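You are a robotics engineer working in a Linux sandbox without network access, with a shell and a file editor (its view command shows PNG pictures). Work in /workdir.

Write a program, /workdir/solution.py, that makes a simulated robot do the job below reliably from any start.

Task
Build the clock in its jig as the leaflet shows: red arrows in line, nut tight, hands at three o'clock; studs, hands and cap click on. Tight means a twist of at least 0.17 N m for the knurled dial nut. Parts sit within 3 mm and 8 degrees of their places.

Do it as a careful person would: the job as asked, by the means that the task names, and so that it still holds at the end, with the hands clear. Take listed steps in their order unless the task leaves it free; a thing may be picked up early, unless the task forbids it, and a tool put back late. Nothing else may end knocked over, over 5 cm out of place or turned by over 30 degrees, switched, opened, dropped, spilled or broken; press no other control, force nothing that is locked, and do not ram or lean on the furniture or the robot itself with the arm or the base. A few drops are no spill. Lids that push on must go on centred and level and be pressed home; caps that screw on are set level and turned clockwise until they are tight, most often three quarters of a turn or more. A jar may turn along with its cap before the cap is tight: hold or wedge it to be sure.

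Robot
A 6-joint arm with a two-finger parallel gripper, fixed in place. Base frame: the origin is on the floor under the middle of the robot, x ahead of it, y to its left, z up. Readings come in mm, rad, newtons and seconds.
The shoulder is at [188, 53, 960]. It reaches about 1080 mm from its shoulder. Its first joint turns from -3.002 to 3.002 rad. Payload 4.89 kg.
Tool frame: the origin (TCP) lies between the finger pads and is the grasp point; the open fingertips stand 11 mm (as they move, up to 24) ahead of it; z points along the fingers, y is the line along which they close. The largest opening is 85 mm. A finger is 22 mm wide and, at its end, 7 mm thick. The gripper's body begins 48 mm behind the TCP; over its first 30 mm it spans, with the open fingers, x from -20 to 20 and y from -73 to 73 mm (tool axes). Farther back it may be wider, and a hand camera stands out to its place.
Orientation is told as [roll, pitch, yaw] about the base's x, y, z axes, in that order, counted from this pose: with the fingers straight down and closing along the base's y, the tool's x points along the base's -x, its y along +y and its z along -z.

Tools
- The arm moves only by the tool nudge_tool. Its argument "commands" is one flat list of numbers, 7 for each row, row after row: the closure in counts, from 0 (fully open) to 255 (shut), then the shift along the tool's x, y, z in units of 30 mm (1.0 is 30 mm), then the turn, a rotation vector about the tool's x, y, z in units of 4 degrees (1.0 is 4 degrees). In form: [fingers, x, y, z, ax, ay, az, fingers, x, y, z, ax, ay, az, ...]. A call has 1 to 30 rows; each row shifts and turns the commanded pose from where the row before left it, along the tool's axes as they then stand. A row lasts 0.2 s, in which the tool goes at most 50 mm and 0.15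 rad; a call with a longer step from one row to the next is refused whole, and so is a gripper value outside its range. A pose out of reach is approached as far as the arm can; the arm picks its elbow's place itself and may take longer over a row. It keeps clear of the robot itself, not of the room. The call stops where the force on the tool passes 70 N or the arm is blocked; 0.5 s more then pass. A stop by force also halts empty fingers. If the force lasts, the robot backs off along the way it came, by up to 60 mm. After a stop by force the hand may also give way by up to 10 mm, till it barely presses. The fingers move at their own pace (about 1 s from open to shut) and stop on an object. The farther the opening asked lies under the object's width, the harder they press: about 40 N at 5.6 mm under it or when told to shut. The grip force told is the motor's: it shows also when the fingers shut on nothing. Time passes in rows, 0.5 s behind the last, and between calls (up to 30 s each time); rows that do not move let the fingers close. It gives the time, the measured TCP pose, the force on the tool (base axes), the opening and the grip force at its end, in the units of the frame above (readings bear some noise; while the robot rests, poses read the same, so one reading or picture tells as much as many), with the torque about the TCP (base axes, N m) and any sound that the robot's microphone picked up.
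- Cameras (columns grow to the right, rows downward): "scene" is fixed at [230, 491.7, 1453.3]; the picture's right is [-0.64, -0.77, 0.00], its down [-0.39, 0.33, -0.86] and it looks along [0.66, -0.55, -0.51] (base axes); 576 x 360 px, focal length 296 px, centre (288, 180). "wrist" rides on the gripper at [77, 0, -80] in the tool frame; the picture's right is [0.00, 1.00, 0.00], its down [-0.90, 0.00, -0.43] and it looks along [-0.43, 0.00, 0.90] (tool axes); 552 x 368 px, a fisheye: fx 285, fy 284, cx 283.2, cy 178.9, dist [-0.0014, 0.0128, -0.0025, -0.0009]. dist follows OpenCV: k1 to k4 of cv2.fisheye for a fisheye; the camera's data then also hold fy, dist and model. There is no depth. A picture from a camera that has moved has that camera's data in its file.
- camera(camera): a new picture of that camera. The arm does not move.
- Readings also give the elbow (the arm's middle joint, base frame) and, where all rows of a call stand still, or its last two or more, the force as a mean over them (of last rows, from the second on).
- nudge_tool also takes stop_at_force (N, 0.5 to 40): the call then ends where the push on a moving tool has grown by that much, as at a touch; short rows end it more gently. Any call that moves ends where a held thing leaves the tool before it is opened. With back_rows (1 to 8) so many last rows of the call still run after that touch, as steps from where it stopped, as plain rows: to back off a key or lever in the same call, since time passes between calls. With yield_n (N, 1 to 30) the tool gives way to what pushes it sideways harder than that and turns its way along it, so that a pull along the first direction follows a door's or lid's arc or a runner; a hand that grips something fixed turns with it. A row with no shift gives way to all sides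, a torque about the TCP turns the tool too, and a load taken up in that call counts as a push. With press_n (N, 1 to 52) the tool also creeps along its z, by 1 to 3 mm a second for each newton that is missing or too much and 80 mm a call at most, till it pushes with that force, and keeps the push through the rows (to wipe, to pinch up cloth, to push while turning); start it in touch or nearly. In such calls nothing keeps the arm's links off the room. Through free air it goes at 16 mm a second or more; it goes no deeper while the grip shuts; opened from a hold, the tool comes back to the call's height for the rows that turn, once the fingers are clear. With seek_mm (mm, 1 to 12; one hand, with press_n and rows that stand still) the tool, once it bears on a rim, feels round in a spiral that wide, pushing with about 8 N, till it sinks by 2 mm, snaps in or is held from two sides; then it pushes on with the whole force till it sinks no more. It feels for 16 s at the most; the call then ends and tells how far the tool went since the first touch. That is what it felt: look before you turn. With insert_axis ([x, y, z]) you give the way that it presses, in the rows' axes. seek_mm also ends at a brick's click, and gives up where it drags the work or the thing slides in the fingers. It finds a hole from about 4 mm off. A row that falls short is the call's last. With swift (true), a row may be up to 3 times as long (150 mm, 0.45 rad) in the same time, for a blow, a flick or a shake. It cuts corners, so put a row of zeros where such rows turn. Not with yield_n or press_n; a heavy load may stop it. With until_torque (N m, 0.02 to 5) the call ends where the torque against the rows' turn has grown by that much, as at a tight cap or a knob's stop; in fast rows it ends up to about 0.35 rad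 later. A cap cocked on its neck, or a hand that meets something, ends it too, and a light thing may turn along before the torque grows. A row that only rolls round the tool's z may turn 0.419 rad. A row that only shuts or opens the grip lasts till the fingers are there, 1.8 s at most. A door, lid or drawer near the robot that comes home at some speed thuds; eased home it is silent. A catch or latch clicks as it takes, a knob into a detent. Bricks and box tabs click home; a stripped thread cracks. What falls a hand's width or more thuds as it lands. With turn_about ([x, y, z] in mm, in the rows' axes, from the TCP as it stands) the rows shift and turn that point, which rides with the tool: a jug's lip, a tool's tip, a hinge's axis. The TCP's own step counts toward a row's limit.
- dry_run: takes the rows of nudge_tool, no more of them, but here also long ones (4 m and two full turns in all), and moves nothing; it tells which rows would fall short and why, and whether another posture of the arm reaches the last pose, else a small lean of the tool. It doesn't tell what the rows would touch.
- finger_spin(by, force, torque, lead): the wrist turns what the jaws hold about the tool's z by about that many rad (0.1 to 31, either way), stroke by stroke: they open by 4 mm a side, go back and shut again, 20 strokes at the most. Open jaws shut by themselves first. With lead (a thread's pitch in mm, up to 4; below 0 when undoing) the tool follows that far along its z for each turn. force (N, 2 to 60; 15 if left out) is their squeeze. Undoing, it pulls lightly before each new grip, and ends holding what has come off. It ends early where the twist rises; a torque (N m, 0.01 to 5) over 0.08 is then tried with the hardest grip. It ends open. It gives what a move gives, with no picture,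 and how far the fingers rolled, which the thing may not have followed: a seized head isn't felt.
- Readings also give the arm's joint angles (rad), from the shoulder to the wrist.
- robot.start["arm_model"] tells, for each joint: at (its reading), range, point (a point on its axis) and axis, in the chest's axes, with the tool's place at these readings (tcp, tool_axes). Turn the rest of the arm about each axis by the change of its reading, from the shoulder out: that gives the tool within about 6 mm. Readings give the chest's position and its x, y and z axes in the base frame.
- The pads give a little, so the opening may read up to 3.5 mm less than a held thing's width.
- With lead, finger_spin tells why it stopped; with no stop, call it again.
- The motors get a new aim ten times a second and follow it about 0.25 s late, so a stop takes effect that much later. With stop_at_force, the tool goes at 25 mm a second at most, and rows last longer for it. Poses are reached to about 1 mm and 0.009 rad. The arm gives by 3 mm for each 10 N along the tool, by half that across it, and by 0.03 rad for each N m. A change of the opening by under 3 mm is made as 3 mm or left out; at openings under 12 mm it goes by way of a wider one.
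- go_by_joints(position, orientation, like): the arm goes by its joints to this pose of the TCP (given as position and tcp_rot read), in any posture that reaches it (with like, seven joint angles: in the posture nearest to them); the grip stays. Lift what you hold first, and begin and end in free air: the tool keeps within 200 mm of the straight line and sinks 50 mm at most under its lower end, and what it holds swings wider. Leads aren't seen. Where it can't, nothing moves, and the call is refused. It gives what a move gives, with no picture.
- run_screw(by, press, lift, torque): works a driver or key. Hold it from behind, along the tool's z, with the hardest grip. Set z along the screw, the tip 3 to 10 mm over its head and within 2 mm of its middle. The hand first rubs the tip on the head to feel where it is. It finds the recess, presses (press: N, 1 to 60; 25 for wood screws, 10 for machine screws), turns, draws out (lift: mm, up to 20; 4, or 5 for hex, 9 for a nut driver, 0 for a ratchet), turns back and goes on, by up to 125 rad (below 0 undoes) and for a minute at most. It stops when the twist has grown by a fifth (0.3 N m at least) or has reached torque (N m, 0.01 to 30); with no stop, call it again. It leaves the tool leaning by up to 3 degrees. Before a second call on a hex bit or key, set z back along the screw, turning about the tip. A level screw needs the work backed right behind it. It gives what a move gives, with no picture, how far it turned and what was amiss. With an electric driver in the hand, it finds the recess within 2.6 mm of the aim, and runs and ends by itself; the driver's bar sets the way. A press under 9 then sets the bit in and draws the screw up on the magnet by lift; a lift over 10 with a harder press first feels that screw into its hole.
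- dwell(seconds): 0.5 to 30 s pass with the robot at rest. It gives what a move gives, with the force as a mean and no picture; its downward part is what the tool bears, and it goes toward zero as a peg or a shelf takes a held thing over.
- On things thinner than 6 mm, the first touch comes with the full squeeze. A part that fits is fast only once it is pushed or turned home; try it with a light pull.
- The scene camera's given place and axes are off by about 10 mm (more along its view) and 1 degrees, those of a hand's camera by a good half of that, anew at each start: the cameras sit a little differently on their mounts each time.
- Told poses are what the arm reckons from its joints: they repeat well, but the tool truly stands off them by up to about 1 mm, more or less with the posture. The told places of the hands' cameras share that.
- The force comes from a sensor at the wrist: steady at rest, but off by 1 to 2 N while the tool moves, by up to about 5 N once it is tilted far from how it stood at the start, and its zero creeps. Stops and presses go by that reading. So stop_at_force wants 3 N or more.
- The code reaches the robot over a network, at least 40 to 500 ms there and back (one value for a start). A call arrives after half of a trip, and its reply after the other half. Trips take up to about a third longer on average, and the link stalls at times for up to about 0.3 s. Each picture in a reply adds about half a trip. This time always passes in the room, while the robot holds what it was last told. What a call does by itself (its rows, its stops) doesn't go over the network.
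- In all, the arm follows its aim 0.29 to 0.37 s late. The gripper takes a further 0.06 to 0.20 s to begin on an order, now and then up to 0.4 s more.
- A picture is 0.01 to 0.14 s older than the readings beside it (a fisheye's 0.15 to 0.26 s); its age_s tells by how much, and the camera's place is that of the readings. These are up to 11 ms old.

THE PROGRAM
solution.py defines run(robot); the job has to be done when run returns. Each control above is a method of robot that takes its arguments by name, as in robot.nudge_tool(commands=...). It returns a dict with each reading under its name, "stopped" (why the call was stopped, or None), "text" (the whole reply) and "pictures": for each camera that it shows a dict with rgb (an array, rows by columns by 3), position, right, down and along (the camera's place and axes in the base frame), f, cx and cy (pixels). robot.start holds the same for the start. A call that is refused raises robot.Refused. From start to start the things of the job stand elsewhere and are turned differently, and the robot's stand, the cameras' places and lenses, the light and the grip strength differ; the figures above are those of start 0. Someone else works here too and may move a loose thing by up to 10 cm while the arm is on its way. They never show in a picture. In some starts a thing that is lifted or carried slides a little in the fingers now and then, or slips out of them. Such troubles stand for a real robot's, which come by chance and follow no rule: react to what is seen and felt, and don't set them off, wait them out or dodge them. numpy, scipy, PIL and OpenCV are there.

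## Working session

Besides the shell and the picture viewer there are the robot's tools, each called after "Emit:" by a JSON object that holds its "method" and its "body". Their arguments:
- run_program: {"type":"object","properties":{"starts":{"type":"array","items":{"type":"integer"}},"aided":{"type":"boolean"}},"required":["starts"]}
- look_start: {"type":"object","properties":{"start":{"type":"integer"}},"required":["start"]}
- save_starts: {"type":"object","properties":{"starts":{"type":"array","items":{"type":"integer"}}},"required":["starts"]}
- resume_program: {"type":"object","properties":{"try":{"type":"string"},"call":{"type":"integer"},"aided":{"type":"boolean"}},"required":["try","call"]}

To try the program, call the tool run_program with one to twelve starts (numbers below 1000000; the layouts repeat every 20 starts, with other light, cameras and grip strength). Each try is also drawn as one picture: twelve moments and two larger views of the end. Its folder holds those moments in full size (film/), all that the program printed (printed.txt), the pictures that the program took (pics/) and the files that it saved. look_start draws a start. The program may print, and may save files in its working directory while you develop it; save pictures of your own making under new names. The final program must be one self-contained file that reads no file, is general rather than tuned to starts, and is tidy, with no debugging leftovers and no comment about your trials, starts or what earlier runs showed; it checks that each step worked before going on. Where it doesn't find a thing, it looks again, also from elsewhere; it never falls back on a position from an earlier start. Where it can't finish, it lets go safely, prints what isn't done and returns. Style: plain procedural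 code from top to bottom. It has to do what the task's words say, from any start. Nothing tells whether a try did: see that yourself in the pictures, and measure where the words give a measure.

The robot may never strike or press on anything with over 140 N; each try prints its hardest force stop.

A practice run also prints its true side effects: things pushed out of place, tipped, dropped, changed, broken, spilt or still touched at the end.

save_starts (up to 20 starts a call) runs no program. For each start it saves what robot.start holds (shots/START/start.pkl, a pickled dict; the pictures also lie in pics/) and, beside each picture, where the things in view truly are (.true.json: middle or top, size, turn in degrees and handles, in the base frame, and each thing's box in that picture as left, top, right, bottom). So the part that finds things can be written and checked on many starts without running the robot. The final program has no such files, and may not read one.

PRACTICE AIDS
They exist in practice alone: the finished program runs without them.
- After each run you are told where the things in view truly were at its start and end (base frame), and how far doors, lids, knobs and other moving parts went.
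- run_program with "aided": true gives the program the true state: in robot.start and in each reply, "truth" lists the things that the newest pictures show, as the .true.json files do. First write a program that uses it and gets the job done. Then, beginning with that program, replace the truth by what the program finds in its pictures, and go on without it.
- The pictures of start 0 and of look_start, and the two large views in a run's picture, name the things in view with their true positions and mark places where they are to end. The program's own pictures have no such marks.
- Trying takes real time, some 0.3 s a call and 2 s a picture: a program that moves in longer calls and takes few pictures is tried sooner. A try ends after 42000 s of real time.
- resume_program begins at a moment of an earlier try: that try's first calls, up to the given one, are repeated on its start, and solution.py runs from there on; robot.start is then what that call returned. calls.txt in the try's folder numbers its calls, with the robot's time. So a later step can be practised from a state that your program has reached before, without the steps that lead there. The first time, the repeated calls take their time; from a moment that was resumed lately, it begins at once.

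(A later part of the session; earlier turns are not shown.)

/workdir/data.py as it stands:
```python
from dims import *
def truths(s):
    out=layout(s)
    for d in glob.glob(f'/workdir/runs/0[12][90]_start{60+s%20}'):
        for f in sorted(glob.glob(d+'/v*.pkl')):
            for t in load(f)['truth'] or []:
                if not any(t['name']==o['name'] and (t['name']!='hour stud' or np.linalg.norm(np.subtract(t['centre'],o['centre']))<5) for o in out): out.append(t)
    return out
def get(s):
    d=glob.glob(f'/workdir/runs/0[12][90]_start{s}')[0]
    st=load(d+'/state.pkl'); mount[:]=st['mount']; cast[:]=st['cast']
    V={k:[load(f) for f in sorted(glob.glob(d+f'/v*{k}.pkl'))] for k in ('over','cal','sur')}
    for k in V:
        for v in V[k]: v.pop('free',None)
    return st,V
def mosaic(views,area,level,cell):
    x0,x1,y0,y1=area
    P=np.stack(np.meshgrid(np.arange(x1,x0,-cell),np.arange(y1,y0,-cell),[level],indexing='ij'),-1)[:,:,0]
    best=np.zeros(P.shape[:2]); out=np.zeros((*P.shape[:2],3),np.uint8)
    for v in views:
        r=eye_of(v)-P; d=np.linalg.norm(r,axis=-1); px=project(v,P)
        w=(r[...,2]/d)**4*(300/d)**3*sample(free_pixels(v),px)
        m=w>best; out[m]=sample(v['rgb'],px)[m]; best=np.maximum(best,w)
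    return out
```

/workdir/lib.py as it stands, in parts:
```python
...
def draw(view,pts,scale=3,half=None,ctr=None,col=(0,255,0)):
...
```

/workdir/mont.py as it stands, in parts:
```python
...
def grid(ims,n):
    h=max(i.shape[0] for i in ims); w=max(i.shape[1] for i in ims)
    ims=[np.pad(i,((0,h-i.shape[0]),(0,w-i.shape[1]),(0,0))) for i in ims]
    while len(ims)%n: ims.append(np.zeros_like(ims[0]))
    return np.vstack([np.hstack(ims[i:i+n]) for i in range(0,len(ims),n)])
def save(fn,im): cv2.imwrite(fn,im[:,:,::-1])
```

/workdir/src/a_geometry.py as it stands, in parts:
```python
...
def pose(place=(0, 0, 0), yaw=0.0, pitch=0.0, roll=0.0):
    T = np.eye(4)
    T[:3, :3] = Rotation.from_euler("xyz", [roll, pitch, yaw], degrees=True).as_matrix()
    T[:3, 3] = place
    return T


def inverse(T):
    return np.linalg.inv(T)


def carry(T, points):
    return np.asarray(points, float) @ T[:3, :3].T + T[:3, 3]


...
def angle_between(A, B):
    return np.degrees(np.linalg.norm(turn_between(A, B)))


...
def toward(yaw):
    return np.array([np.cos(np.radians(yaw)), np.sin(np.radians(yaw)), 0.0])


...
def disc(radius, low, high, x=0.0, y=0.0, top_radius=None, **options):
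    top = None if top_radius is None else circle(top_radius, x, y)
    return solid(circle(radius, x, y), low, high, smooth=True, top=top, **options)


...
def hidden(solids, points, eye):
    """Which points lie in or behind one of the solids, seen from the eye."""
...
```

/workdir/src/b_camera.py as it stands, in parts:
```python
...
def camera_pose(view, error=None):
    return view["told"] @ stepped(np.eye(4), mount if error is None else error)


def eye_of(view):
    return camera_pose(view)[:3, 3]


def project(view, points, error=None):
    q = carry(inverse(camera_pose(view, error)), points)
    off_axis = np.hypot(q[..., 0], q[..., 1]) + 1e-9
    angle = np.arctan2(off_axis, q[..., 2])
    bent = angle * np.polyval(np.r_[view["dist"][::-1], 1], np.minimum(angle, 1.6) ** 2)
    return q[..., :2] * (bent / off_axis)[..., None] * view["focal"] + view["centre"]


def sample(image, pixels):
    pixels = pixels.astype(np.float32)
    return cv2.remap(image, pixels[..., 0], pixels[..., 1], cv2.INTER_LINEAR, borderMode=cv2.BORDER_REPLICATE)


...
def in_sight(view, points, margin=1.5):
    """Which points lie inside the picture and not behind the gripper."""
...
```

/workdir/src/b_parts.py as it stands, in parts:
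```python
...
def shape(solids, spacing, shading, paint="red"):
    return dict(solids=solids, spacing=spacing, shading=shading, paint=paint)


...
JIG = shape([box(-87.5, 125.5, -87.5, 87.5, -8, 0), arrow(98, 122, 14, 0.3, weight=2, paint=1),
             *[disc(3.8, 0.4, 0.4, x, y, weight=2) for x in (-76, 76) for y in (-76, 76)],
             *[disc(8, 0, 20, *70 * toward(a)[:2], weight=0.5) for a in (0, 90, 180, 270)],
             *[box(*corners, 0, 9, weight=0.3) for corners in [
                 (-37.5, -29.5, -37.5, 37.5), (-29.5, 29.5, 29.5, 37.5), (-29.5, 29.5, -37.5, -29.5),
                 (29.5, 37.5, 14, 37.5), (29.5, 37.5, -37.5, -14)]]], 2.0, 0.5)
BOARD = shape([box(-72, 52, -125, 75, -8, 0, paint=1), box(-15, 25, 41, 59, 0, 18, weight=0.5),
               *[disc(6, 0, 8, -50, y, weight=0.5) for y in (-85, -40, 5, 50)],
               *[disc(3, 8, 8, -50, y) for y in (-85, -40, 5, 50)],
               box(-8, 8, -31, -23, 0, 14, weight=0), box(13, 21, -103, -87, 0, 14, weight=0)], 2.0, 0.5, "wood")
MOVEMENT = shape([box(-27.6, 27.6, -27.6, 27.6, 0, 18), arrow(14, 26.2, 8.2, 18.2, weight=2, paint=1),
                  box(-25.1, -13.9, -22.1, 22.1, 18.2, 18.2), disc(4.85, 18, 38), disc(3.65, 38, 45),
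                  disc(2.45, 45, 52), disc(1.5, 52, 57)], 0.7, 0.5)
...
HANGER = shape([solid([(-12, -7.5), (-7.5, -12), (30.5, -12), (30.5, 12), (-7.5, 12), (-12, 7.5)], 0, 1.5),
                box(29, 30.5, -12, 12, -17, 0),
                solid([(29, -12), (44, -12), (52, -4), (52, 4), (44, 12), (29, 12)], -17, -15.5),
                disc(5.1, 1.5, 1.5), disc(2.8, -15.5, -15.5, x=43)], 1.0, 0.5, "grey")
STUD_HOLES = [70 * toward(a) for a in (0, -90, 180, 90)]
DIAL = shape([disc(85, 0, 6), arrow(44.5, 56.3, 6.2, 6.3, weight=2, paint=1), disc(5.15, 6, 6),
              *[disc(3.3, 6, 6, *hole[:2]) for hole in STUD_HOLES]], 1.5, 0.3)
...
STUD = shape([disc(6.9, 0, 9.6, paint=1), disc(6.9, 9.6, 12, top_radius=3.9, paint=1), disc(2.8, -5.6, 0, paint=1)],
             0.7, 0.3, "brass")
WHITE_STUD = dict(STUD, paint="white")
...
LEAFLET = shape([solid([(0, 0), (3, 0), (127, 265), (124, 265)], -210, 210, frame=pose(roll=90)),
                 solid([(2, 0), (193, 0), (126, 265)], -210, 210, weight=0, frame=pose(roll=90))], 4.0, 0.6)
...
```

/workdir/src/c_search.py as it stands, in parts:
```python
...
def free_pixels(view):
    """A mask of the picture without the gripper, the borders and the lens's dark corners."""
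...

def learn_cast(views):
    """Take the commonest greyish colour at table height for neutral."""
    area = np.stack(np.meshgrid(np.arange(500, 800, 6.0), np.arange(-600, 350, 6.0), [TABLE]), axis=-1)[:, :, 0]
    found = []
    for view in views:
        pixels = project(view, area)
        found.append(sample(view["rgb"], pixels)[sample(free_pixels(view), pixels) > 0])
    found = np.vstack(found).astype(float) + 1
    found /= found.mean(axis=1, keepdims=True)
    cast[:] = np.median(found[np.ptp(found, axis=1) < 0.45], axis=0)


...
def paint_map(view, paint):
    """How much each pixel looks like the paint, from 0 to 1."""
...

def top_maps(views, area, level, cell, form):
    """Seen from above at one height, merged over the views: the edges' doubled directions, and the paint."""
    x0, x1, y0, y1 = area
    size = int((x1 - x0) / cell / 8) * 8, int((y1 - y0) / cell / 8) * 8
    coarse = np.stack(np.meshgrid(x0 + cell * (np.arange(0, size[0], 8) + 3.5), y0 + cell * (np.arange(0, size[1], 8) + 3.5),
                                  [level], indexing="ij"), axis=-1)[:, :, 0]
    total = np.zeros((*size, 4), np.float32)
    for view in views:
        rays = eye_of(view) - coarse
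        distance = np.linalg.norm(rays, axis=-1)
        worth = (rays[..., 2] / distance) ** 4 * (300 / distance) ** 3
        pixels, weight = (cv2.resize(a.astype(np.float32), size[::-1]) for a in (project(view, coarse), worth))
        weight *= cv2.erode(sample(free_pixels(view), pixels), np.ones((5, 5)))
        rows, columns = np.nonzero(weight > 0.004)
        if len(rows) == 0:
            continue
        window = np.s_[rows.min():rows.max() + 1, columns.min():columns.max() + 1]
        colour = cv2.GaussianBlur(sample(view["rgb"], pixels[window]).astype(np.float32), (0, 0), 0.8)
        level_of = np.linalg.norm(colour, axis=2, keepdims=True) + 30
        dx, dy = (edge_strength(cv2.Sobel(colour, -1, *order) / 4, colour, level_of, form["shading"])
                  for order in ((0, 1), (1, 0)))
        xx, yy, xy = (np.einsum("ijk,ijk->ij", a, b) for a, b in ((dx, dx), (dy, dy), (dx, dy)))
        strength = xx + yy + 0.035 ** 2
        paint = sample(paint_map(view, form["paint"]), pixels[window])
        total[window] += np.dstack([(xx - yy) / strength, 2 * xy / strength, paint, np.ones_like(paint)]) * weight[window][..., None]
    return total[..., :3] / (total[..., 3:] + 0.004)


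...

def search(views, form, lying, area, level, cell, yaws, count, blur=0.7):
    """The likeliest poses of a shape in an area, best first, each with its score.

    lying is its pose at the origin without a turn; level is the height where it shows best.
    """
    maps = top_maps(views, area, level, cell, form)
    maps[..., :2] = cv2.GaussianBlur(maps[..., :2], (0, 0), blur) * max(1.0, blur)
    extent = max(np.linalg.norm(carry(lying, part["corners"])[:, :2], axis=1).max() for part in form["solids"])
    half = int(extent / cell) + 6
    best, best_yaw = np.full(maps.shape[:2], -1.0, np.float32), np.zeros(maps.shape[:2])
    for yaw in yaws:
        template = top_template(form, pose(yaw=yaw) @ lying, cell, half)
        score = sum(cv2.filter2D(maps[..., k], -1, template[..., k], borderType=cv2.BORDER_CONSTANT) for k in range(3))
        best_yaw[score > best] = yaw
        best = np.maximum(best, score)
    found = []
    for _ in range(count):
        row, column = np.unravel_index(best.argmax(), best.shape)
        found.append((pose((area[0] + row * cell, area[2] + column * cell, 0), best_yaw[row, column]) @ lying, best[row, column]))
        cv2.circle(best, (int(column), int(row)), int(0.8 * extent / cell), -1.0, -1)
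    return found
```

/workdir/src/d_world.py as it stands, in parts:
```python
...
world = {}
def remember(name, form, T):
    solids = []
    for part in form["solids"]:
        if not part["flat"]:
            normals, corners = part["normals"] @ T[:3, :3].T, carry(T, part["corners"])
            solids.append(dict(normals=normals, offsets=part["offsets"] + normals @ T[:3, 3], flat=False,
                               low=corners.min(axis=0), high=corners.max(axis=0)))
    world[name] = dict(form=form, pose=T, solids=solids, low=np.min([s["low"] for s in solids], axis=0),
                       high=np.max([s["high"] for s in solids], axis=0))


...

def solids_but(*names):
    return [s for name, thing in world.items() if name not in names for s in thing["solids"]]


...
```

View /workdir/v/a.png

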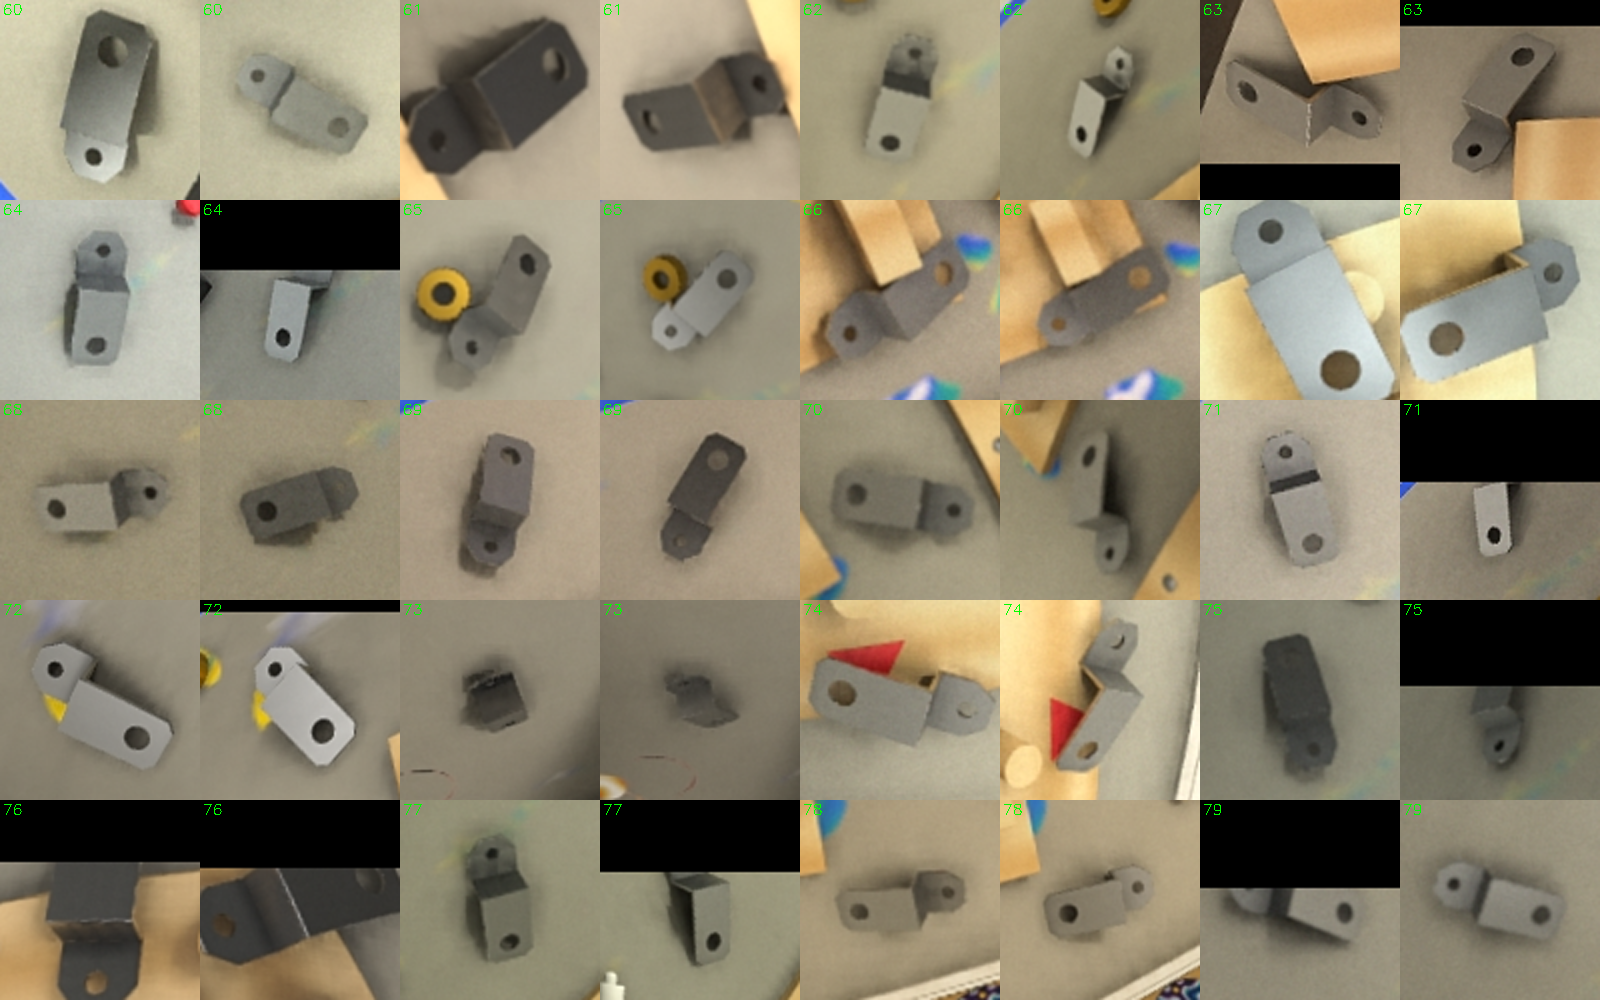

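```bash
cd /workdir && python - <<'E'
import re
s=open('src/c_search.py').read()
s=s.replace('''def top_maps(views, area, level, cell, form):
    """Seen from above at one height, merged over the views: the edges' doubled directions, and the paint."""''','''def top_maps(views, area, height, cell, form):
    """Seen from above at one height over the ground, merged over the views: the edges' doubled directions, and the paint."""''')
s=s.replace('''                                  [level], indexing="ij"), axis=-1)[:, :, 0]
''','''                                  [height], indexing="ij"), axis=-1)[:, :, 0]
    coarse[..., 2] += ground(coarse)
''')
s=s.replace("def search(views, form, lying, area, level, cell, yaws, count, blur=0.7):","def search(views, form, lying, area, height, cell, yaws, count, blur=0.7):")
s=s.replace("lying is its pose at the origin without a turn; level is the height where it shows best.","lying is its pose on the ground at the origin without a turn; height is where it shows best.")
s=s.replace("top_maps(views, area, level, cell, form)\n","top_maps(views, area, height, cell, form)\n")
s=s.replace('''        found.append((pose((area[0] + row * cell, area[2] + column * cell, 0), best_yaw[row, column]) @ lying, best[row, column]))
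''','''        place = np.array([area[0] + row * cell, area[2] + column * cell, 0.0])
        found.append((pose(place + ground(place) * UP, best_yaw[row, column]) @ lying, best[row, column]))
''')
open('src/c_search.py','w').write(s)
s=open('src/d_world.py').read()
s=s.replace('''def solids_but(''','''def ground(points):
    """The height of the table or plate under the points."""
    level = np.full(np.shape(points)[:-1], TABLE)
    for name in {"jig", "board"} & set(world):
        plate = world[name]["solids"][0]
        level[(points @ plate["normals"][:4].T < plate["offsets"][:4]).all(axis=-1)] = PLATE
    return level


def solids_but(''')
open('src/d_world.py','w').write(s)
E
cat >> data.py <<'E'
def true_pose(t):
    c=np.array(t['centre'],float); n=t['name']; y=t['yaw']
    if 'stud' in n: return pose(c-3.2*toward(y),y,90)
    if 'nut' in n: return pose([*c[:2],740])
    if 'cap' in n: return pose([*c[:2],740])
    if 'movement' in n: return pose([*c[:2],740],y+90)
    if n=='poured dial': return pose([*c[:2],768],y+90)
    if 'hanger' in n:
        T=pose((0,0,0),y+90,-t['tilt']); T[:3,3]=c-T[:3,:3]@[20,0,-7.75]; return T
    if 'board' in n:
        T=pose((0,0,0),y+90); T[:3,3]=c-T[:3,:3]@[-10,-25,0]; T[2,3]=748; return T
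    if 'short' in n:
        T=pose((0,0,0),y); T[:3,3]=c-T[:3,:3]@[18.75,0,0]; T[2,3]=756; return T
    if 'long' in n:
        T=pose((0,0,0),y+90); T[:3,3]=c-T[:3,:3]@[26.75,0,0]; T[2,3]=756; return T
    return pose(c,y)
def tp(s,key): return [true_pose(t) for t in truths(s) if key in t['name']]
E
cat > t1.py <<'E'
from data import *
for s in range(60,80):
    st,V=get(s); J=st['J']; x,y=J[:2,3]; world.clear(); remember('jig',JIG,J); A=V['sur']+V['cal']+V['over']
    area=(x-235,x+320,y-640,y+480); t0=time.time(); out=f'{s}'
    for key,form,lying,h,cell,yaws,blur,sp in [('board',BOARD,pose((0,0,8)),8,2.5,range(0,360,5),2,[5,5,.3,.1,.1,4]),('poured',dict(DIAL,paint='blue',solids=[disc(85,0,6,paint=1)]),pose((0,0,28)),34,2.5,[0],2,[5,5,.3,.1,.1,4]),('movement',MOVEMENT,pose(),18,1.5,range(0,360,10),1,[5,5,.3,.1,.1,6])]:
        c=search(A,form,lying,area,h,cell,yaws,3,blur); Tt=tp(s,key)[0]
        out+=f' |{key}'
        for T,sc in c:
            T,q=fit(V['sur'],form,T,sp)
            out+=f' {sc:.2f}/{q:.2f}'+(f'*({gap(T,Tt):.1f},{angle_between(T,Tt):.0f})' if gap(T,Tt)<10 else '')
    print(out,round(time.time()-t0,1))
E
python t1.py
```

```text
60 |board 1.43/0.75*(1.7,0) 0.86/0.30 0.61/0.29 |poured 1.78/0.66*(1.0,49) 0.62/0.14 0.42/0.15 |movement 1.13/0.75*(0.9,0) 0.65/0.14 0.65/0.15 7.1
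61 |board 1.47/0.70*(1.2,0) 0.88/0.31 0.64/0.27 |poured 1.84/0.60*(1.5,56) 0.47/0.11 0.45/0.12 |movement 1.19/0.67*(1.5,0) 0.67/0.12 0.64/0.15 7.4
62 |board 1.49/0.73*(0.3,0) 0.79/0.30 0.66/0.28 |poured 1.84/0.70*(0.5,13) 0.49/0.14 0.38/0.17 |movement 1.15/0.77*(0.2,0) 0.66/0.09 0.64/0.16 7.1
63 |board 1.38/0.77*(0.4,0) 0.80/0.27 0.60/0.30 |poured 1.79/0.78*(0.9,62) 0.41/0.10 0.41/0.19 |movement 1.08/0.77*(0.7,0) 0.65/0.19 0.63/0.18 6.8
64 |board 1.34/0.78*(1.5,0) 0.83/0.34 0.56/0.32 |poured 1.69/0.66*(0.6,14) 0.43/0.12 0.40/0.18 |movement 1.13/0.77*(0.9,0) 0.65/0.17 0.64/0.16 7.1
65 |board 1.50/0.69*(1.0,0) 0.85/0.32 0.62/0.25 |poured 1.62/0.72*(0.7,38) 0.42/0.12 0.40/0.11 |movement 0.99/0.70*(0.6,0) 0.61/0.09 0.57/0.10 7.3
66 |board 1.28/0.68*(0.8,0) 0.82/0.31 0.61/0.28 |poured 1.84/0.67*(0.7,10) 0.45/0.12 0.38/0.11 |movement 1.05/0.72*(0.9,0) 0.57/0.17 0.51/0.16 7.1
67 |board 1.37/0.79*(2.3,0) 0.81/0.27 0.59/0.32 |poured 1.69/0.71*(2.1,5) 0.47/0.14 0.36/0.12 |movement 1.02/0.73*(1.6,0) 0.58/0.18 0.57/0.08 6.6
68 |board 1.48/0.70*(0.8,0) 0.90/0.33 0.61/0.29 |poured 1.88/0.70*(0.9,52) 0.47/0.11 0.44/0.11 |movement 1.15/0.78*(0.8,1) 0.69/0.17 0.64/0.16 6.5
69 |board 1.45/0.77*(1.6,0) 0.88/0.29 0.64/0.29 |poured 1.79/0.69*(0.4,33) 0.51/0.13 0.44/0.10 |movement 1.18/0.80*(1.1,0) 0.66/0.17 0.64/0.18 6.6
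70 |board 1.42/0.74*(0.9,0) 0.86/0.30 0.65/0.29 |poured 1.78/0.65*(1.3,54) 0.59/0.14 0.40/0.14 |movement 1.14/0.69*(0.7,0) 0.67/0.14 0.65/0.10 6.2
71 |board 1.35/0.80*(0.6,0) 0.82/0.31 0.53/0.29 |poured 1.74/0.71*(1.0,13) 0.46/0.12 0.41/0.13 |movement 1.04/0.80*(0.9,0) 0.65/0.08 0.62/0.10 6.5
72 |board 1.39/0.78*(0.7,0) 0.83/0.28 0.60/0.29 |poured 1.73/0.68*(1.0,54) 0.48/0.11 0.41/0.17 |movement 1.14/0.76*(0.6,0) 0.61/0.22 0.58/0.16 7.4
73 |board 1.49/0.78*(0.5,0) 0.86/0.28 0.67/0.29 |poured 1.75/0.74*(1.3,1) 0.49/0.11 0.46/0.13 |movement 1.13/0.72*(0.9,1) 0.74/0.19 0.72/0.18 7.3
74 |board 1.45/0.79*(0.6,0) 0.76/0.34 0.60/0.28 |poured 1.70/0.71*(1.1,8) 0.51/0.12 0.41/0.11 |movement 1.06/0.78*(0.7,0) 0.69/0.20 0.53/0.09 7.4
75 |board 1.40/0.77*(0.8,0) 0.87/0.28 0.60/0.28 |poured 1.74/0.65*(0.6,54) 0.49/0.11 0.42/0.19 |movement 1.14/0.81*(1.0,0) 0.64/0.16 0.63/0.18 6.8
76 |board 1.40/0.76*(0.6,0) 0.80/0.29 0.55/0.28 |poured 1.67/0.65*(1.2,38) 0.44/0.13 0.44/0.11 |movement 1.06/0.75*(0.3,1) 0.59/0.16 0.57/0.09 7.7
77 |board 1.45/0.75*(0.7,0) 0.87/0.30 0.62/0.28 |poured 1.81/0.65*(0.8,60) 0.44/0.10 0.43/0.12 |movement 1.11/0.75*(0.2,1) 0.63/0.08 0.62/0.15 7.7
78 |board 1.48/0.74*(0.8,0) 0.88/0.31 0.61/0.28 |poured 1.88/0.71*(0.5,61) 0.43/0.11 0.41/0.17 |movement 1.09/0.74*(0.6,0) 0.62/0.14 0.58/0.13 7.2
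79 |board 1.46/0.73*(1.4,0) 0.86/0.29 0.62/0.28 |poured 1.75/0.62*(1.2,53) 0.45/0.11 0.42/0.12 |movement 1.16/0.73*(1.0,0) 0.69/0.12 0.69/0.13 7.0
```

```bash
cd /workdir && cat >> src/c_search.py <<'E'


def paint_share(views, form, T, blockers=()):
    """How much of the shape's painted parts shows that paint."""
    parts = [part["corners"] for part in form["solids"] if part["paint"]]
    points = carry(T, np.vstack([share * corners + (1 - share) * corners.mean(axis=0) for corners in parts for share in (0.3, 0.6)]))
    total = weight = 1e-9
    for view in views:
        seen = points[in_sight(view, points) & ~hidden(blockers, points, eye_of(view))]
        if len(seen):
            nearness = np.linalg.norm(eye_of(view) - T[:3, 3]) ** -2
            total += nearness * sample(paint_map(view, form["paint"]), project(view, seen)[None]).sum()
            weight += nearness * len(seen)
    return total / (weight + 1e-8)
E
cat > t1.py <<'E'
from data import *
import sys
HANGER['solids'][0]['paint']=HANGER['solids'][2]['paint']=1
def nearest(A,T,n=5):
    vs=[v for v in A if in_sight(v,T[None,:3,3],6)[0]]
    return sorted(vs,key=lambda v:np.linalg.norm(eye_of(v)-T[:3,3]))[:n]
for s in range(int(sys.argv[1]),int(sys.argv[2])):
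    st,V=get(s); J=st['J']; x,y=J[:2,3]; world.clear(); remember('jig',JIG,J); A=V['sur']+V['cal']+V['over']
    remember('board',BOARD,tp(s,'board')[0]);remember('dial',DIAL,tp(s,'poured')[0]);remember('movement',MOVEMENT,tp(s,'movement')[0]); remember('leaflet',LEAFLET,st['L'])
    area=(x-230,x+300,y-620,y+300); t0=time.time(); out=f'{s}'
    for key,form,lying,h,yaws,sp,n in [('nut',NUT,pose(),8,[0],[3,3,.3,.1,.1,.1],1),('cap',CAP,pose(),8,[0],[3,3,.3,.1,.1,.1],1),('hour stud',STUD,pose((0,0,6.9),0,90),7,range(0,360,20),[3,3,.3,.1,.1,20],3),('twelve',WHITE_STUD,pose((0,0,6.9),0,90),7,range(0,360,20),[3,3,.3,.1,.1,20],1),('hanger',HANGER,pose((0,0,4.7),0,-22.5),10,range(0,360,10),[3,3,3,6,6,8],1)]:
        c=search(A,form,lying,area,h,1.25,yaws,n+9); Tts=tp(s,key)
        out+=f'\n   {key}'; res=[]
        for i,(T,sc) in enumerate(c):
            vs=nearest(A,T); B=solids_but('jig','board')
            T,q=fit(vs,form,T,sp,blockers=B); p=paint_share(vs,form,T,B); Tt=min(Tts,key=lambda X:gap(T,X))
            res.append((q*p,f' {i}:{sc:.2f}/{q:.2f}/{p:.2f}'+(f'*({gap(T,Tt):.1f},{angle_between(T,Tt):.0f})' if gap(T,Tt)<10 else f'[{T[0,3]-x:.0f},{T[1,3]-y:.0f}]')))
        out+=''.join(r[1] for r in sorted(res)[::-1][:n+2])
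    print(out,round(time.time()-t0,1),flush=True)
E
export OMP_NUM_THREADS=1 OPENBLAS_NUM_THREADS=1; python t1.py 60 65 > o1.txt & python t1.py 65 70 > o2.txt; wait; cat o1.txt o2.txt
```

```text
60
   nut 0:1.36/0.80/0.65*(0.7,0) 6:0.49/0.27/0.60*(7.0,0) 1:0.86/0.28/0.43[126,-400]
   cap 0:1.40/0.67/0.84*(0.6,0) 5:0.71/0.68/0.82*(0.6,0) 1:0.95/0.35/0.77[-19,-536]
   hour stud 2:0.95/0.56/0.78*(1.1,1) 1:1.08/0.55/0.73*(1.5,2) 0:1.08/0.51/0.70*(2.3,0) 9:0.58/0.45/0.59*(6.7,95) 5:0.65/0.40/0.60[134,-391]
   twelve 0:0.94/0.48/0.68*(4.2,89) 1:0.74/0.20/0.86[267,-534] 4:0.65/0.34/0.39[263,-552]
   hanger 7:0.55/0.25/0.96[139,-213] 9:0.53/0.20/0.97[139,-67] 1:0.67/0.18/1.00[-205,-571] 15.6
61
   nut 0:1.32/0.84/0.60*(1.3,0) 7:0.48/0.21/0.58[51,-274] 2:0.70/0.16/0.73[43,-3]
   cap 0:1.30/0.63/0.79*(1.5,0) 2:0.90/0.30/0.76[-20,-535] 6:0.68/0.29/0.74[-19,-534]
   hour stud 1:0.96/0.49/0.62*(1.1,0) 2:0.89/0.49/0.46*(7.3,76) 0:0.97/0.29/0.71*(7.3,136) 6:0.71/0.45/0.45*(6.0,94) 9:0.61/0.29/0.67*(8.4,115)
   twelve 0:0.89/0.46/0.54*(1.2,2) 3:0.66/0.28/0.81[217,196] 4:0.65/0.28/0.79[231,17]
   hanger 6:0.56/0.68/1.00*(0.9,1) 4:0.57/0.18/1.00[-206,-284] 5:0.57/0.18/1.00[-206,-242] 14.4
62
   nut 0:1.34/0.90/0.55*(0.1,0) 1:0.72/0.26/0.63[-15,-307] 2:0.70/0.27/0.48[132,-302]
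   cap 0:1.33/0.72/0.82*(0.3,0) 1:0.82/0.41/0.54[96,-616] 2:0.76/0.29/0.73[-19,-534]
   hour stud 0:1.01/0.61/0.83*(2.7,65) 1:1.01/0.63/0.75*(1.3,3) 2:0.96/0.58/0.68*(0.8,3) 6:0.61/0.37/0.74*(6.2,62) 8:0.57/0.45/0.55*(8.7,105)
   twelve 1:0.78/0.24/0.81[270,-530] 2:0.68/0.30/0.44[271,-551] 6:0.63/0.20/0.60[257,-536]
   hanger 7:0.56/0.18/1.00[-205,-206] 4:0.59/0.15/0.99[-205,-246] 2:0.61/0.15/0.98[-206,292] 15.3
63
   nut 0:1.30/0.83/0.66*(1.1,0) 1:0.79/0.27/0.52[-21,-444] 2:0.73/0.26/0.44[-70,-272]
   cap 0:1.35/0.74/0.83*(1.1,0) 9:0.59/0.74/0.83*(1.1,0) 1:0.89/0.33/0.77[-19,-535]
   hour stud 0:1.06/0.61/0.84*(0.8,1) 2:0.97/0.68/0.74*(1.1,1) 1:1.05/0.67/0.73*(0.6,2) 5:0.64/0.46/0.70*(10.0,179) 8:0.57/0.47/0.50*(9.5,100)
   twelve 0:0.85/0.39/0.65*(0.7,2) 2:0.61/0.27/0.79[276,-530] 1:0.69/0.16/0.82[267,-528]
   hanger 1:0.63/0.18/1.00[-205,-612] 8:0.51/0.17/1.00[-206,-445] 4:0.53/0.17/0.99[-206,-245] 14.3
64
   nut 0:1.30/0.88/0.56*(1.4,0) 1:0.72/0.23/0.44[-45,-205] 5:0.45/0.23/0.43[-147,-169]
   cap 6:0.63/0.75/0.79*(1.2,0) 0:1.30/0.75/0.79*(1.2,0) 2:0.81/0.29/0.74[-20,-533]
   hour stud 0:1.01/0.70/0.75*(1.2,2) 2:0.93/0.66/0.74*(0.7,1) 1:0.93/0.64/0.66*(3.6,90) 7:0.59/0.56/0.62*(7.4,90) 10:0.53/0.46/0.56*(7.6,111)
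   twelve 0:1.05/0.51/0.84*(0.8,0) 7:0.63/0.46/0.79[223,-63] 5:0.68/0.41/0.88[221,99]
   hanger 4:0.54/0.18/1.00[-206,-246] 7:0.51/0.18/1.00[-206,-342] 6:0.52/0.17/0.99[-206,-203] 15.5
65
   nut 0:1.34/0.81/0.52*(0.8,0) 2:0.72/0.21/0.48[115,-424] 9:0.48/0.21/0.46[25,-255]
   cap 0:1.36/0.75/0.82*(1.0,0) 1:0.79/0.37/0.55[97,-615] 2:0.74/0.26/0.76[-19,-535]
   hour stud 2:0.93/0.68/0.71*(0.7,1) 0:1.06/0.59/0.66*(1.4,1) 1:1.01/0.56/0.64*(1.7,0) 11:0.54/0.44/0.53*(7.2,110) 10:0.55/0.44/0.53*(7.5,105)
   twelve 0:1.01/0.54/0.72*(1.0,1) 5:0.67/0.48/0.62*(8.8,180) 1:0.77/0.26/0.64[264,-534]
   hanger 0:0.79/0.28/1.00[-206,249] 1:0.73/0.27/1.00[-206,293] 5:0.60/0.19/0.99[-206,154] 16.2
66
   nut 0:1.16/0.80/0.57*(0.4,0) 2:0.75/0.18/0.75[-14,49] 3:0.73/0.22/0.58[77,-17]
   cap 0:1.19/0.71/0.73*(0.5,0) 1:0.89/0.32/0.72[-19,-534] 2:0.75/0.32/0.72[-19,-534]
   hour stud 1:1.08/0.62/0.88*(0.4,2) 0:1.11/0.52/0.90*(1.0,2) 2:1.08/0.56/0.80*(0.3,2) 3:0.79/0.33/0.73*(8.5,138) 8:0.60/0.32/0.72*(8.4,109)
   twelve 0:0.78/0.38/0.60*(0.6,1) 1:0.68/0.25/0.84[264,-533] 5:0.58/0.32/0.36[261,-548]
   hanger 1:0.62/0.59/0.84*(1.0,2) 5:0.50/0.17/1.00[-206,-512] 2:0.60/0.16/1.00[-206,-613] 14.8
67
   nut 0:1.27/0.81/0.63*(1.4,0) 4:0.59/0.23/0.50[-49,-8] 2:0.64/0.19/0.58[-57,-13]
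   cap 0:1.46/0.71/0.81*(2.0,0) 1:0.79/0.30/0.70[-19,-533] 3:0.67/0.29/0.70[-19,-534]
   hour stud 2:0.99/0.54/0.86*(1.5,1) 1:1.00/0.62/0.74*(1.7,2) 0:1.11/0.49/0.73*(1.7,3) 9:0.57/0.35/0.66*(10.0,97) 4:0.69/0.26/0.68*(7.6,118)
   twelve 8:0.59/0.46/0.75[200,58] 7:0.60/0.48/0.71[204,23] 9:0.58/0.40/0.75[202,36]
   hanger 4:0.59/0.26/0.86*(9.6,11) 1:0.62/0.25/0.76[-12,93] 9:0.50/0.17/1.00[-206,-520] 15.8
68
   nut 0:1.37/0.84/0.64*(0.9,0) 1:0.79/0.25/0.65[-191,-194] 2:0.68/0.21/0.65[-48,-37]
   cap 9:0.65/0.74/0.87*(1.0,0) 0:1.40/0.74/0.86*(1.0,0) 1:0.88/0.28/0.77[-19,-534]
   hour stud 0:1.11/0.60/0.88*(0.8,1) 2:0.90/0.60/0.67*(1.4,2) 11:0.63/0.45/0.54*(6.3,86) 9:0.64/0.31/0.68*(8.8,110) 1:1.00/0.34/0.63*(5.5,142)
   twelve 0:0.81/0.49/0.59*(0.8,1) 3:0.70/0.26/0.76[278,-532] 1:0.79/0.25/0.67[265,-534]
   hanger 5:0.55/0.21/0.99[-206,-254] 0:0.63/0.18/1.00[-206,-571] 7:0.52/0.18/0.97[285,-608] 15.0
69
   nut 0:1.37/0.85/0.66*(1.5,0) 1:0.81/0.24/0.63[104,41] 2:0.76/0.27/0.56[-113,-169]
   cap 0:1.33/0.75/0.87*(0.9,0) 9:0.62/0.74/0.87*(0.8,0) 1:0.88/0.34/0.71[-19,-533]
   hour stud 1:1.06/0.65/0.81*(1.4,2) 0:1.10/0.52/0.89*(1.4,1) 2:1.01/0.61/0.71*(0.8,0) 5:0.67/0.45/0.77*(8.2,101) 8:0.62/0.45/0.62*(7.8,105)
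   twelve 0:0.99/0.55/0.75*(1.4,0) 2:0.76/0.49/0.64*(8.8,178) 4:0.65/0.35/0.76[209,72]
   hanger 4:0.60/0.21/0.99[-206,205] 0:0.75/0.20/1.00[-206,247] 7:0.51/0.19/0.99[-206,-246] 15.9
```

```bash
cd /workdir && python - <<'E'
s=open('src/c_search.py').read()
s=s.replace('''def learn_cast(''','''def open_pixels(view, blockers):
    """free_pixels without what the blockers cover."""
    mask = free_pixels(view).copy()
    for part in blockers:
        corners = part["corners"]
        rim = np.vstack([np.linspace(corners, np.roll(corners, k, axis=0), 8).reshape(-1, 3) for k in (1, len(corners) // 2)])
        outline = project(view, rim[carry(inverse(camera_pose(view)), rim)[:, 2] > 0])
        if len(outline):
            cv2.fillConvexPoly(mask, cv2.convexHull(outline.astype(np.int32)), 0)
    return mask


def learn_cast(''')
s=s.replace("def top_maps(views, area, height, cell, form):","def top_maps(views, area, height, cell, form, blockers):")
s=s.replace("cv2.erode(sample(free_pixels(view), pixels), np.ones((5, 5)))","cv2.erode(sample(open_pixels(view, blockers), pixels), np.ones((5, 5)))")
s=s.replace("yaws, count, blur=0.7):","yaws, count, blur=0.7, blockers=()):")
s=s.replace("top_maps(views, area, height, cell, form)\n","top_maps(views, area, height, cell, form, blockers)\n")
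s=s.replace("int(0.8 * extent / cell)","int(max(0.5 * extent, 11) / cell)")
open('src/c_search.py','w').write(s)
s=open('src/d_world.py').read()
s=s.replace('flat=False,\n                               low=','flat=False,\n                               corners=corners, low=')
open('src/d_world.py','w').write(s)
s=open('src/b_parts.py').read()
s=s.replace('''x=43)], 1.0, 0.5, "grey")''','''x=43)], 1.0, 1.0, "grey")''')
open('src/b_parts.py','w').write(s)
E
cat > t1.py <<'E'
from data import *
import sys
def nearest(A,T,n=5):
    vs=[v for v in A if in_sight(v,T[None,:3,3],6)[0]]
    return sorted(vs,key=lambda v:np.linalg.norm(eye_of(v)-T[:3,3]))[:n]
for s in range(int(sys.argv[1]),int(sys.argv[2])):
    st,V=get(s); J=st['J']; x,y=J[:2,3]; world.clear(); remember('jig',JIG,J); A=V['sur']+V['cal']+V['over']
    remember('board',BOARD,tp(s,'board')[0]);remember('dial',DIAL,tp(s,'poured')[0]);remember('movement',MOVEMENT,tp(s,'movement')[0]); remember('leaflet',LEAFLET,st['L'])
    area=(x-215,x+300,y-620,y+300); t0=time.time(); out=f'{s}'; B=solids_but('jig','board')
    for key,form,lying,h,yaws,sp,n in [('hour stud',STUD,pose((-6,0,6.9),0,90),7,range(0,360,30),[3,3,.3,.1,.1,20],3),('twelve',WHITE_STUD,pose((-6,0,6.9),0,90),7,range(0,360,30),[3,3,.3,.1,.1,20],1),('hanger',HANGER,pose((-20,0,4.7),0,-22.5),10,range(0,360,10),[3,3,3,6,6,8],1)]:
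        c=search(A,form,lying,area,h,1.25,yaws,n+7,blockers=B); Tts=tp(s,key)
        out+=f' | {key[:6]}'; res=[]
        for i,(T,sc) in enumerate(c):
            vs=nearest(A,T,4); 
            if key!='hanger':
                T,q=max((fit(vs,form,pose(carry(T,(0,0,6)),a)@pose((-6,0,0),0,90),sp,(3,2),blockers=B) for a in range(0,360,45)),key=lambda r:r[1]); p=paint_share(vs,form,T,B)
            else: T,q=fit(vs,form,T,sp,blockers=B); p=1
            Tt=min(Tts,key=lambda X:gap(T,X))
            res.append((q*p,f' {i}:{sc:.2f}/{q:.2f}/{p:.2f}'+(f'*({gap(T,Tt):.1f},{angle_between(T,Tt):.0f})' if gap(T,Tt)<12 else f'[{T[0,3]-x:.0f},{T[1,3]-y:.0f}]')))
        out+=''.join(r[1] for r in sorted(res)[::-1][:n+1])
    print(out,round(time.time()-t0,1),flush=True)
E
export OMP_NUM_THREADS=1 OPENBLAS_NUM_THREADS=1; python t1.py 60 70 > o1.txt & python t1.py 70 80 > o2.txt; wait; cat o1.txt o2.txt
```

```text
60 | hour s 2:0.92/0.52/0.76*(1.5,4) 0:0.97/0.52/0.73*(1.7,4) 3:0.78/0.41/0.60*(1.6,47) 1:0.96/0.38/0.64*(5.3,63) | twelve 4:0.63/0.32/0.91[270,-530] 0:0.84/0.39/0.62*(7.1,91) | hanger 0:0.46/0.79/1.00*(1.8,1) 2:0.28/0.31/1.00[139,-210] 14.9
61 | hour s 0:0.92/0.55/0.86*(0.7,1) 1:0.88/0.56/0.63*(2.4,6) 2:0.83/0.48/0.54*(4.1,53) 3:0.70/0.33/0.62[-171,-278] | twelve 0:0.77/0.42/0.54*(10.7,179) 4:0.60/0.30/0.64[283,-537] | hanger 0:0.54/0.72/1.00*(0.9,1) 5:0.26/0.28/1.00[-99,-19] 16.3
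62 | hour s 1:0.88/0.64/0.76*(1.2,1) 0:0.90/0.56/0.82*(2.9,70) 2:0.87/0.59/0.68*(0.7,0) 7:0.56/0.33/0.56[36,-286] | twelve 4:0.70/0.28/0.69[270,-535] 3:0.72/0.25/0.49[255,-541] | hanger 0:0.47/0.76/1.00*(0.4,2) 2:0.29/0.33/1.00[-11,-273] 14.4
63 | hour s 1:0.92/0.69/0.75*(1.0,1) 0:1.00/0.60/0.86*(0.7,1) 2:0.91/0.67/0.75*(0.6,1) 8:0.52/0.35/0.68[-64,-179] | twelve 0:0.77/0.40/0.60*(9.1,179) 4:0.56/0.28/0.64[289,-537] | hanger 0:0.34/0.71/1.00*(1.0,1) 4:0.26/0.26/1.00[53,-365] 13.7
64 | hour s 0:0.92/0.73/0.75*(1.1,2) 2:0.88/0.65/0.68*(3.7,91) 1:0.90/0.63/0.69*(9.6,180) 3:0.65/0.33/0.63[99,-165] | twelve 0:0.96/0.52/0.85*(0.8,0) 4:0.64/0.31/0.86[271,-530] | hanger 0:0.50/0.82/1.00*(1.4,1) 1:0.30/0.31/1.00[104,-162] 16.0
65 | hour s 1:0.88/0.69/0.73*(0.7,0) 0:0.91/0.51/0.67*(1.8,11) 3:0.61/0.38/0.63[-169,-271] 2:0.86/0.43/0.54*(9.2,112) | twelve 0:0.93/0.54/0.75*(1.0,0) 3:0.65/0.31/0.61[280,-532] | hanger 0:0.41/0.73/1.00*(3.2,24) 3:0.26/0.34/1.00[-120,-272] 16.2
66 | hour s 1:0.98/0.63/0.91*(0.6,0) 2:0.93/0.55/0.82*(0.2,3) 0:0.98/0.50/0.90*(1.2,1) 5:0.58/0.35/0.43[44,-288] | twelve 3:0.59/0.33/0.82[282,-535] 0:0.73/0.37/0.58*(0.8,1) | hanger 0:0.39/0.64/1.00*(0.9,2) 2:0.31/0.34/1.00[37,-235] 16.1
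67 | hour s 0:0.98/0.49/0.76*(1.8,1) 2:0.86/0.48/0.69*(7.6,179) 3:0.63/0.34/0.75[-51,-127] 1:0.92/0.32/0.70*(9.1,178) | twelve 0:0.90/0.48/0.66*(1.9,2) 5:0.50/0.27/0.66[283,-537] | hanger 5:0.25/0.28/1.00[25,-26] 0:0.33/0.28/1.00*(9.9,13) 14.9
68 | hour s 0:0.99/0.55/0.87*(0.7,5) 1:0.94/0.55/0.80*(1.0,4) 2:0.85/0.62/0.70*(1.4,2) 8:0.56/0.34/0.69[-128,-243] | twelve 2:0.71/0.49/0.56*(8.4,178) 4:0.63/0.28/0.79[271,-530] | hanger 0:0.41/0.70/1.00*(0.8,2) 1:0.35/0.30/1.00[-110,-273] 15.7
69 | hour s 1:0.94/0.67/0.80*(1.4,2) 2:0.88/0.62/0.72*(0.8,0) 0:0.99/0.46/0.88*(2.5,7) 3:0.64/0.34/0.75[-74,-130] | twelve 0:0.92/0.55/0.76*(0.8,7) 3:0.60/0.30/0.67[285,-531] | hanger 0:0.48/0.77/1.00*(0.8,1) 5:0.26/0.30/1.00[-134,-41] 15.0
70 | hour s 0:0.88/0.52/0.69*(0.4,1) 2:0.80/0.54/0.57*(0.5,4) 1:0.83/0.47/0.61*(1.3,0) 6:0.61/0.36/0.54[54,-252] | twelve 0:0.78/0.47/0.57*(8.8,173) 3:0.73/0.22/0.86[267,-528] | hanger 0:0.42/0.69/1.00*(0.5,2) 5:0.26/0.30/1.00[50,-361] 14.1
71 | hour s 0:0.86/0.67/0.83*(4.3,90) 1:0.82/0.70/0.71*(0.7,3) 2:0.77/0.64/0.70*(0.5,1) 9:0.51/0.35/0.55[-36,-243] | twelve 0:0.94/0.52/0.76*(0.7,2) 2:0.66/0.46/0.66[279,-531] | hanger 0:0.48/0.77/1.00*(0.5,2) 1:0.26/0.31/1.00[28,-217] 14.0
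72 | hour s 0:0.93/0.66/0.72*(1.5,2) 2:0.85/0.62/0.72*(1.2,1) 1:0.93/0.54/0.68*(0.7,0) 5:0.54/0.37/0.64[-175,-198] | twelve 0:0.91/0.51/0.70*(0.6,2) 4:0.59/0.31/0.89[268,-529] | hanger 0:0.42/0.78/1.00*(1.1,1) 1:0.27/0.29/1.00[-181,-194] 15.0
73 | hour s 2:0.97/0.60/0.89*(0.7,0) 1:0.98/0.59/0.82*(0.4,1) 0:1.01/0.58/0.80*(1.1,2) 3:0.80/0.37/0.73[17,-279] | twelve 0:0.84/0.54/0.67*(5.0,89) 4:0.58/0.27/0.68[289,-538] | hanger 0:0.32/0.29/1.00[193,-407] 1:0.27/0.25/1.00[-169,-217] 14.6
74 | hour s 0:0.97/0.67/0.80*(0.5,0) 1:0.87/0.64/0.66*(0.8,0) 2:0.85/0.62/0.66*(0.7,2) 4:0.63/0.34/0.73[-77,-109] | twelve 0:0.93/0.53/0.71*(1.0,5) 3:0.69/0.25/0.67[269,-528] | hanger 0:0.39/0.72/1.00*(0.6,2) 5:0.24/0.29/1.00[-10,-355] 15.1
75 | hour s 0:0.96/0.65/0.79*(1.3,11) 1:0.89/0.61/0.67*(9.1,180) 2:0.89/0.56/0.69*(0.3,1) 5:0.62/0.35/0.66[-159,-192] | twelve 0:0.97/0.49/0.79*(0.5,1) 4:0.51/0.29/0.67[288,-537] | hanger 0:0.42/0.67/1.00*(0.3,1) 1:0.30/0.31/1.00[-155,-187] 15.1
76 | hour s 0:0.99/0.56/0.82*(0.6,7) 1:0.94/0.59/0.77*(4.1,80) 2:0.90/0.53/0.71*(0.4,2) 7:0.60/0.33/0.69[-3,-327] | twelve 0:0.87/0.52/0.75*(0.6,0) 3:0.73/0.24/0.74[269,-529] | hanger 0:0.51/0.76/1.00*(0.9,1) 4:0.29/0.26/1.00[-70,2] 16.7
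77 | hour s 0:0.99/0.62/0.87*(1.0,1) 1:0.95/0.62/0.77*(0.8,1) 2:0.92/0.56/0.74*(1.0,0) 7:0.67/0.36/0.67[-181,-261] | twelve 0:0.84/0.59/0.67*(0.8,0) 4:0.63/0.32/0.75[283,-536] | hanger 0:0.47/0.78/1.00*(0.5,2) 2:0.28/0.27/1.00[-180,-296] 14.6
78 | hour s 0:1.02/0.59/0.90*(0.4,1) 1:0.93/0.64/0.76*(0.7,1) 2:0.90/0.64/0.73*(0.8,1) 3:0.65/0.33/0.81[-35,-117] | twelve 0:0.78/0.55/0.55*(0.6,2) 1:0.74/0.27/0.77[278,-532] | hanger 0:0.38/0.72/1.00*(0.4,1) 2:0.30/0.26/1.00[-2,-101] 15.9
79 | hour s 1:0.79/0.58/0.62*(4.3,94) 0:0.85/0.53/0.67*(0.5,2) 2:0.78/0.51/0.59*(1.4,7) 4:0.68/0.36/0.65[-97,-222] | twelve 4:0.62/0.38/0.70[274,-535] 1:0.75/0.26/0.86[289,-538] | hanger 0:0.52/0.72/1.00*(0.9,2) 1:0.27/0.27/1.00[-137,-360] 14.4
```

```bash
cd /workdir && cat > t2.py <<'E'
from data import *
o=[]
for s in (60,61,62,63,66,68,70,72,74,79):
    st,V=get(s); x,y=st['J'][:2,3]
    c=tp(s,'twelve')[0][:3,3]
    vs=[v for v in V['sur']+V['cal'] if in_sight(v,np.array([c]),8)[0]]
    vs.sort(key=lambda v:np.linalg.norm(eye_of(v)-c))
    for v in (vs+vs)[:3]:
        im=draw(v,[],4,24,c); cv2.putText(im,f'{s} {np.linalg.norm(eye_of(v)-c):.0f}',(2,14),0,.5,(0,255,0)); o.append(im)
    v=vs[0]; o.append(draw(dict(v,rgb=np.dstack([paint_map(v,'white')*255]*3).astype(np.uint8)),[],4,24,c))
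save('v/a.png',grid(o,8))
E
python t2.py
```

```text
(no output)
```

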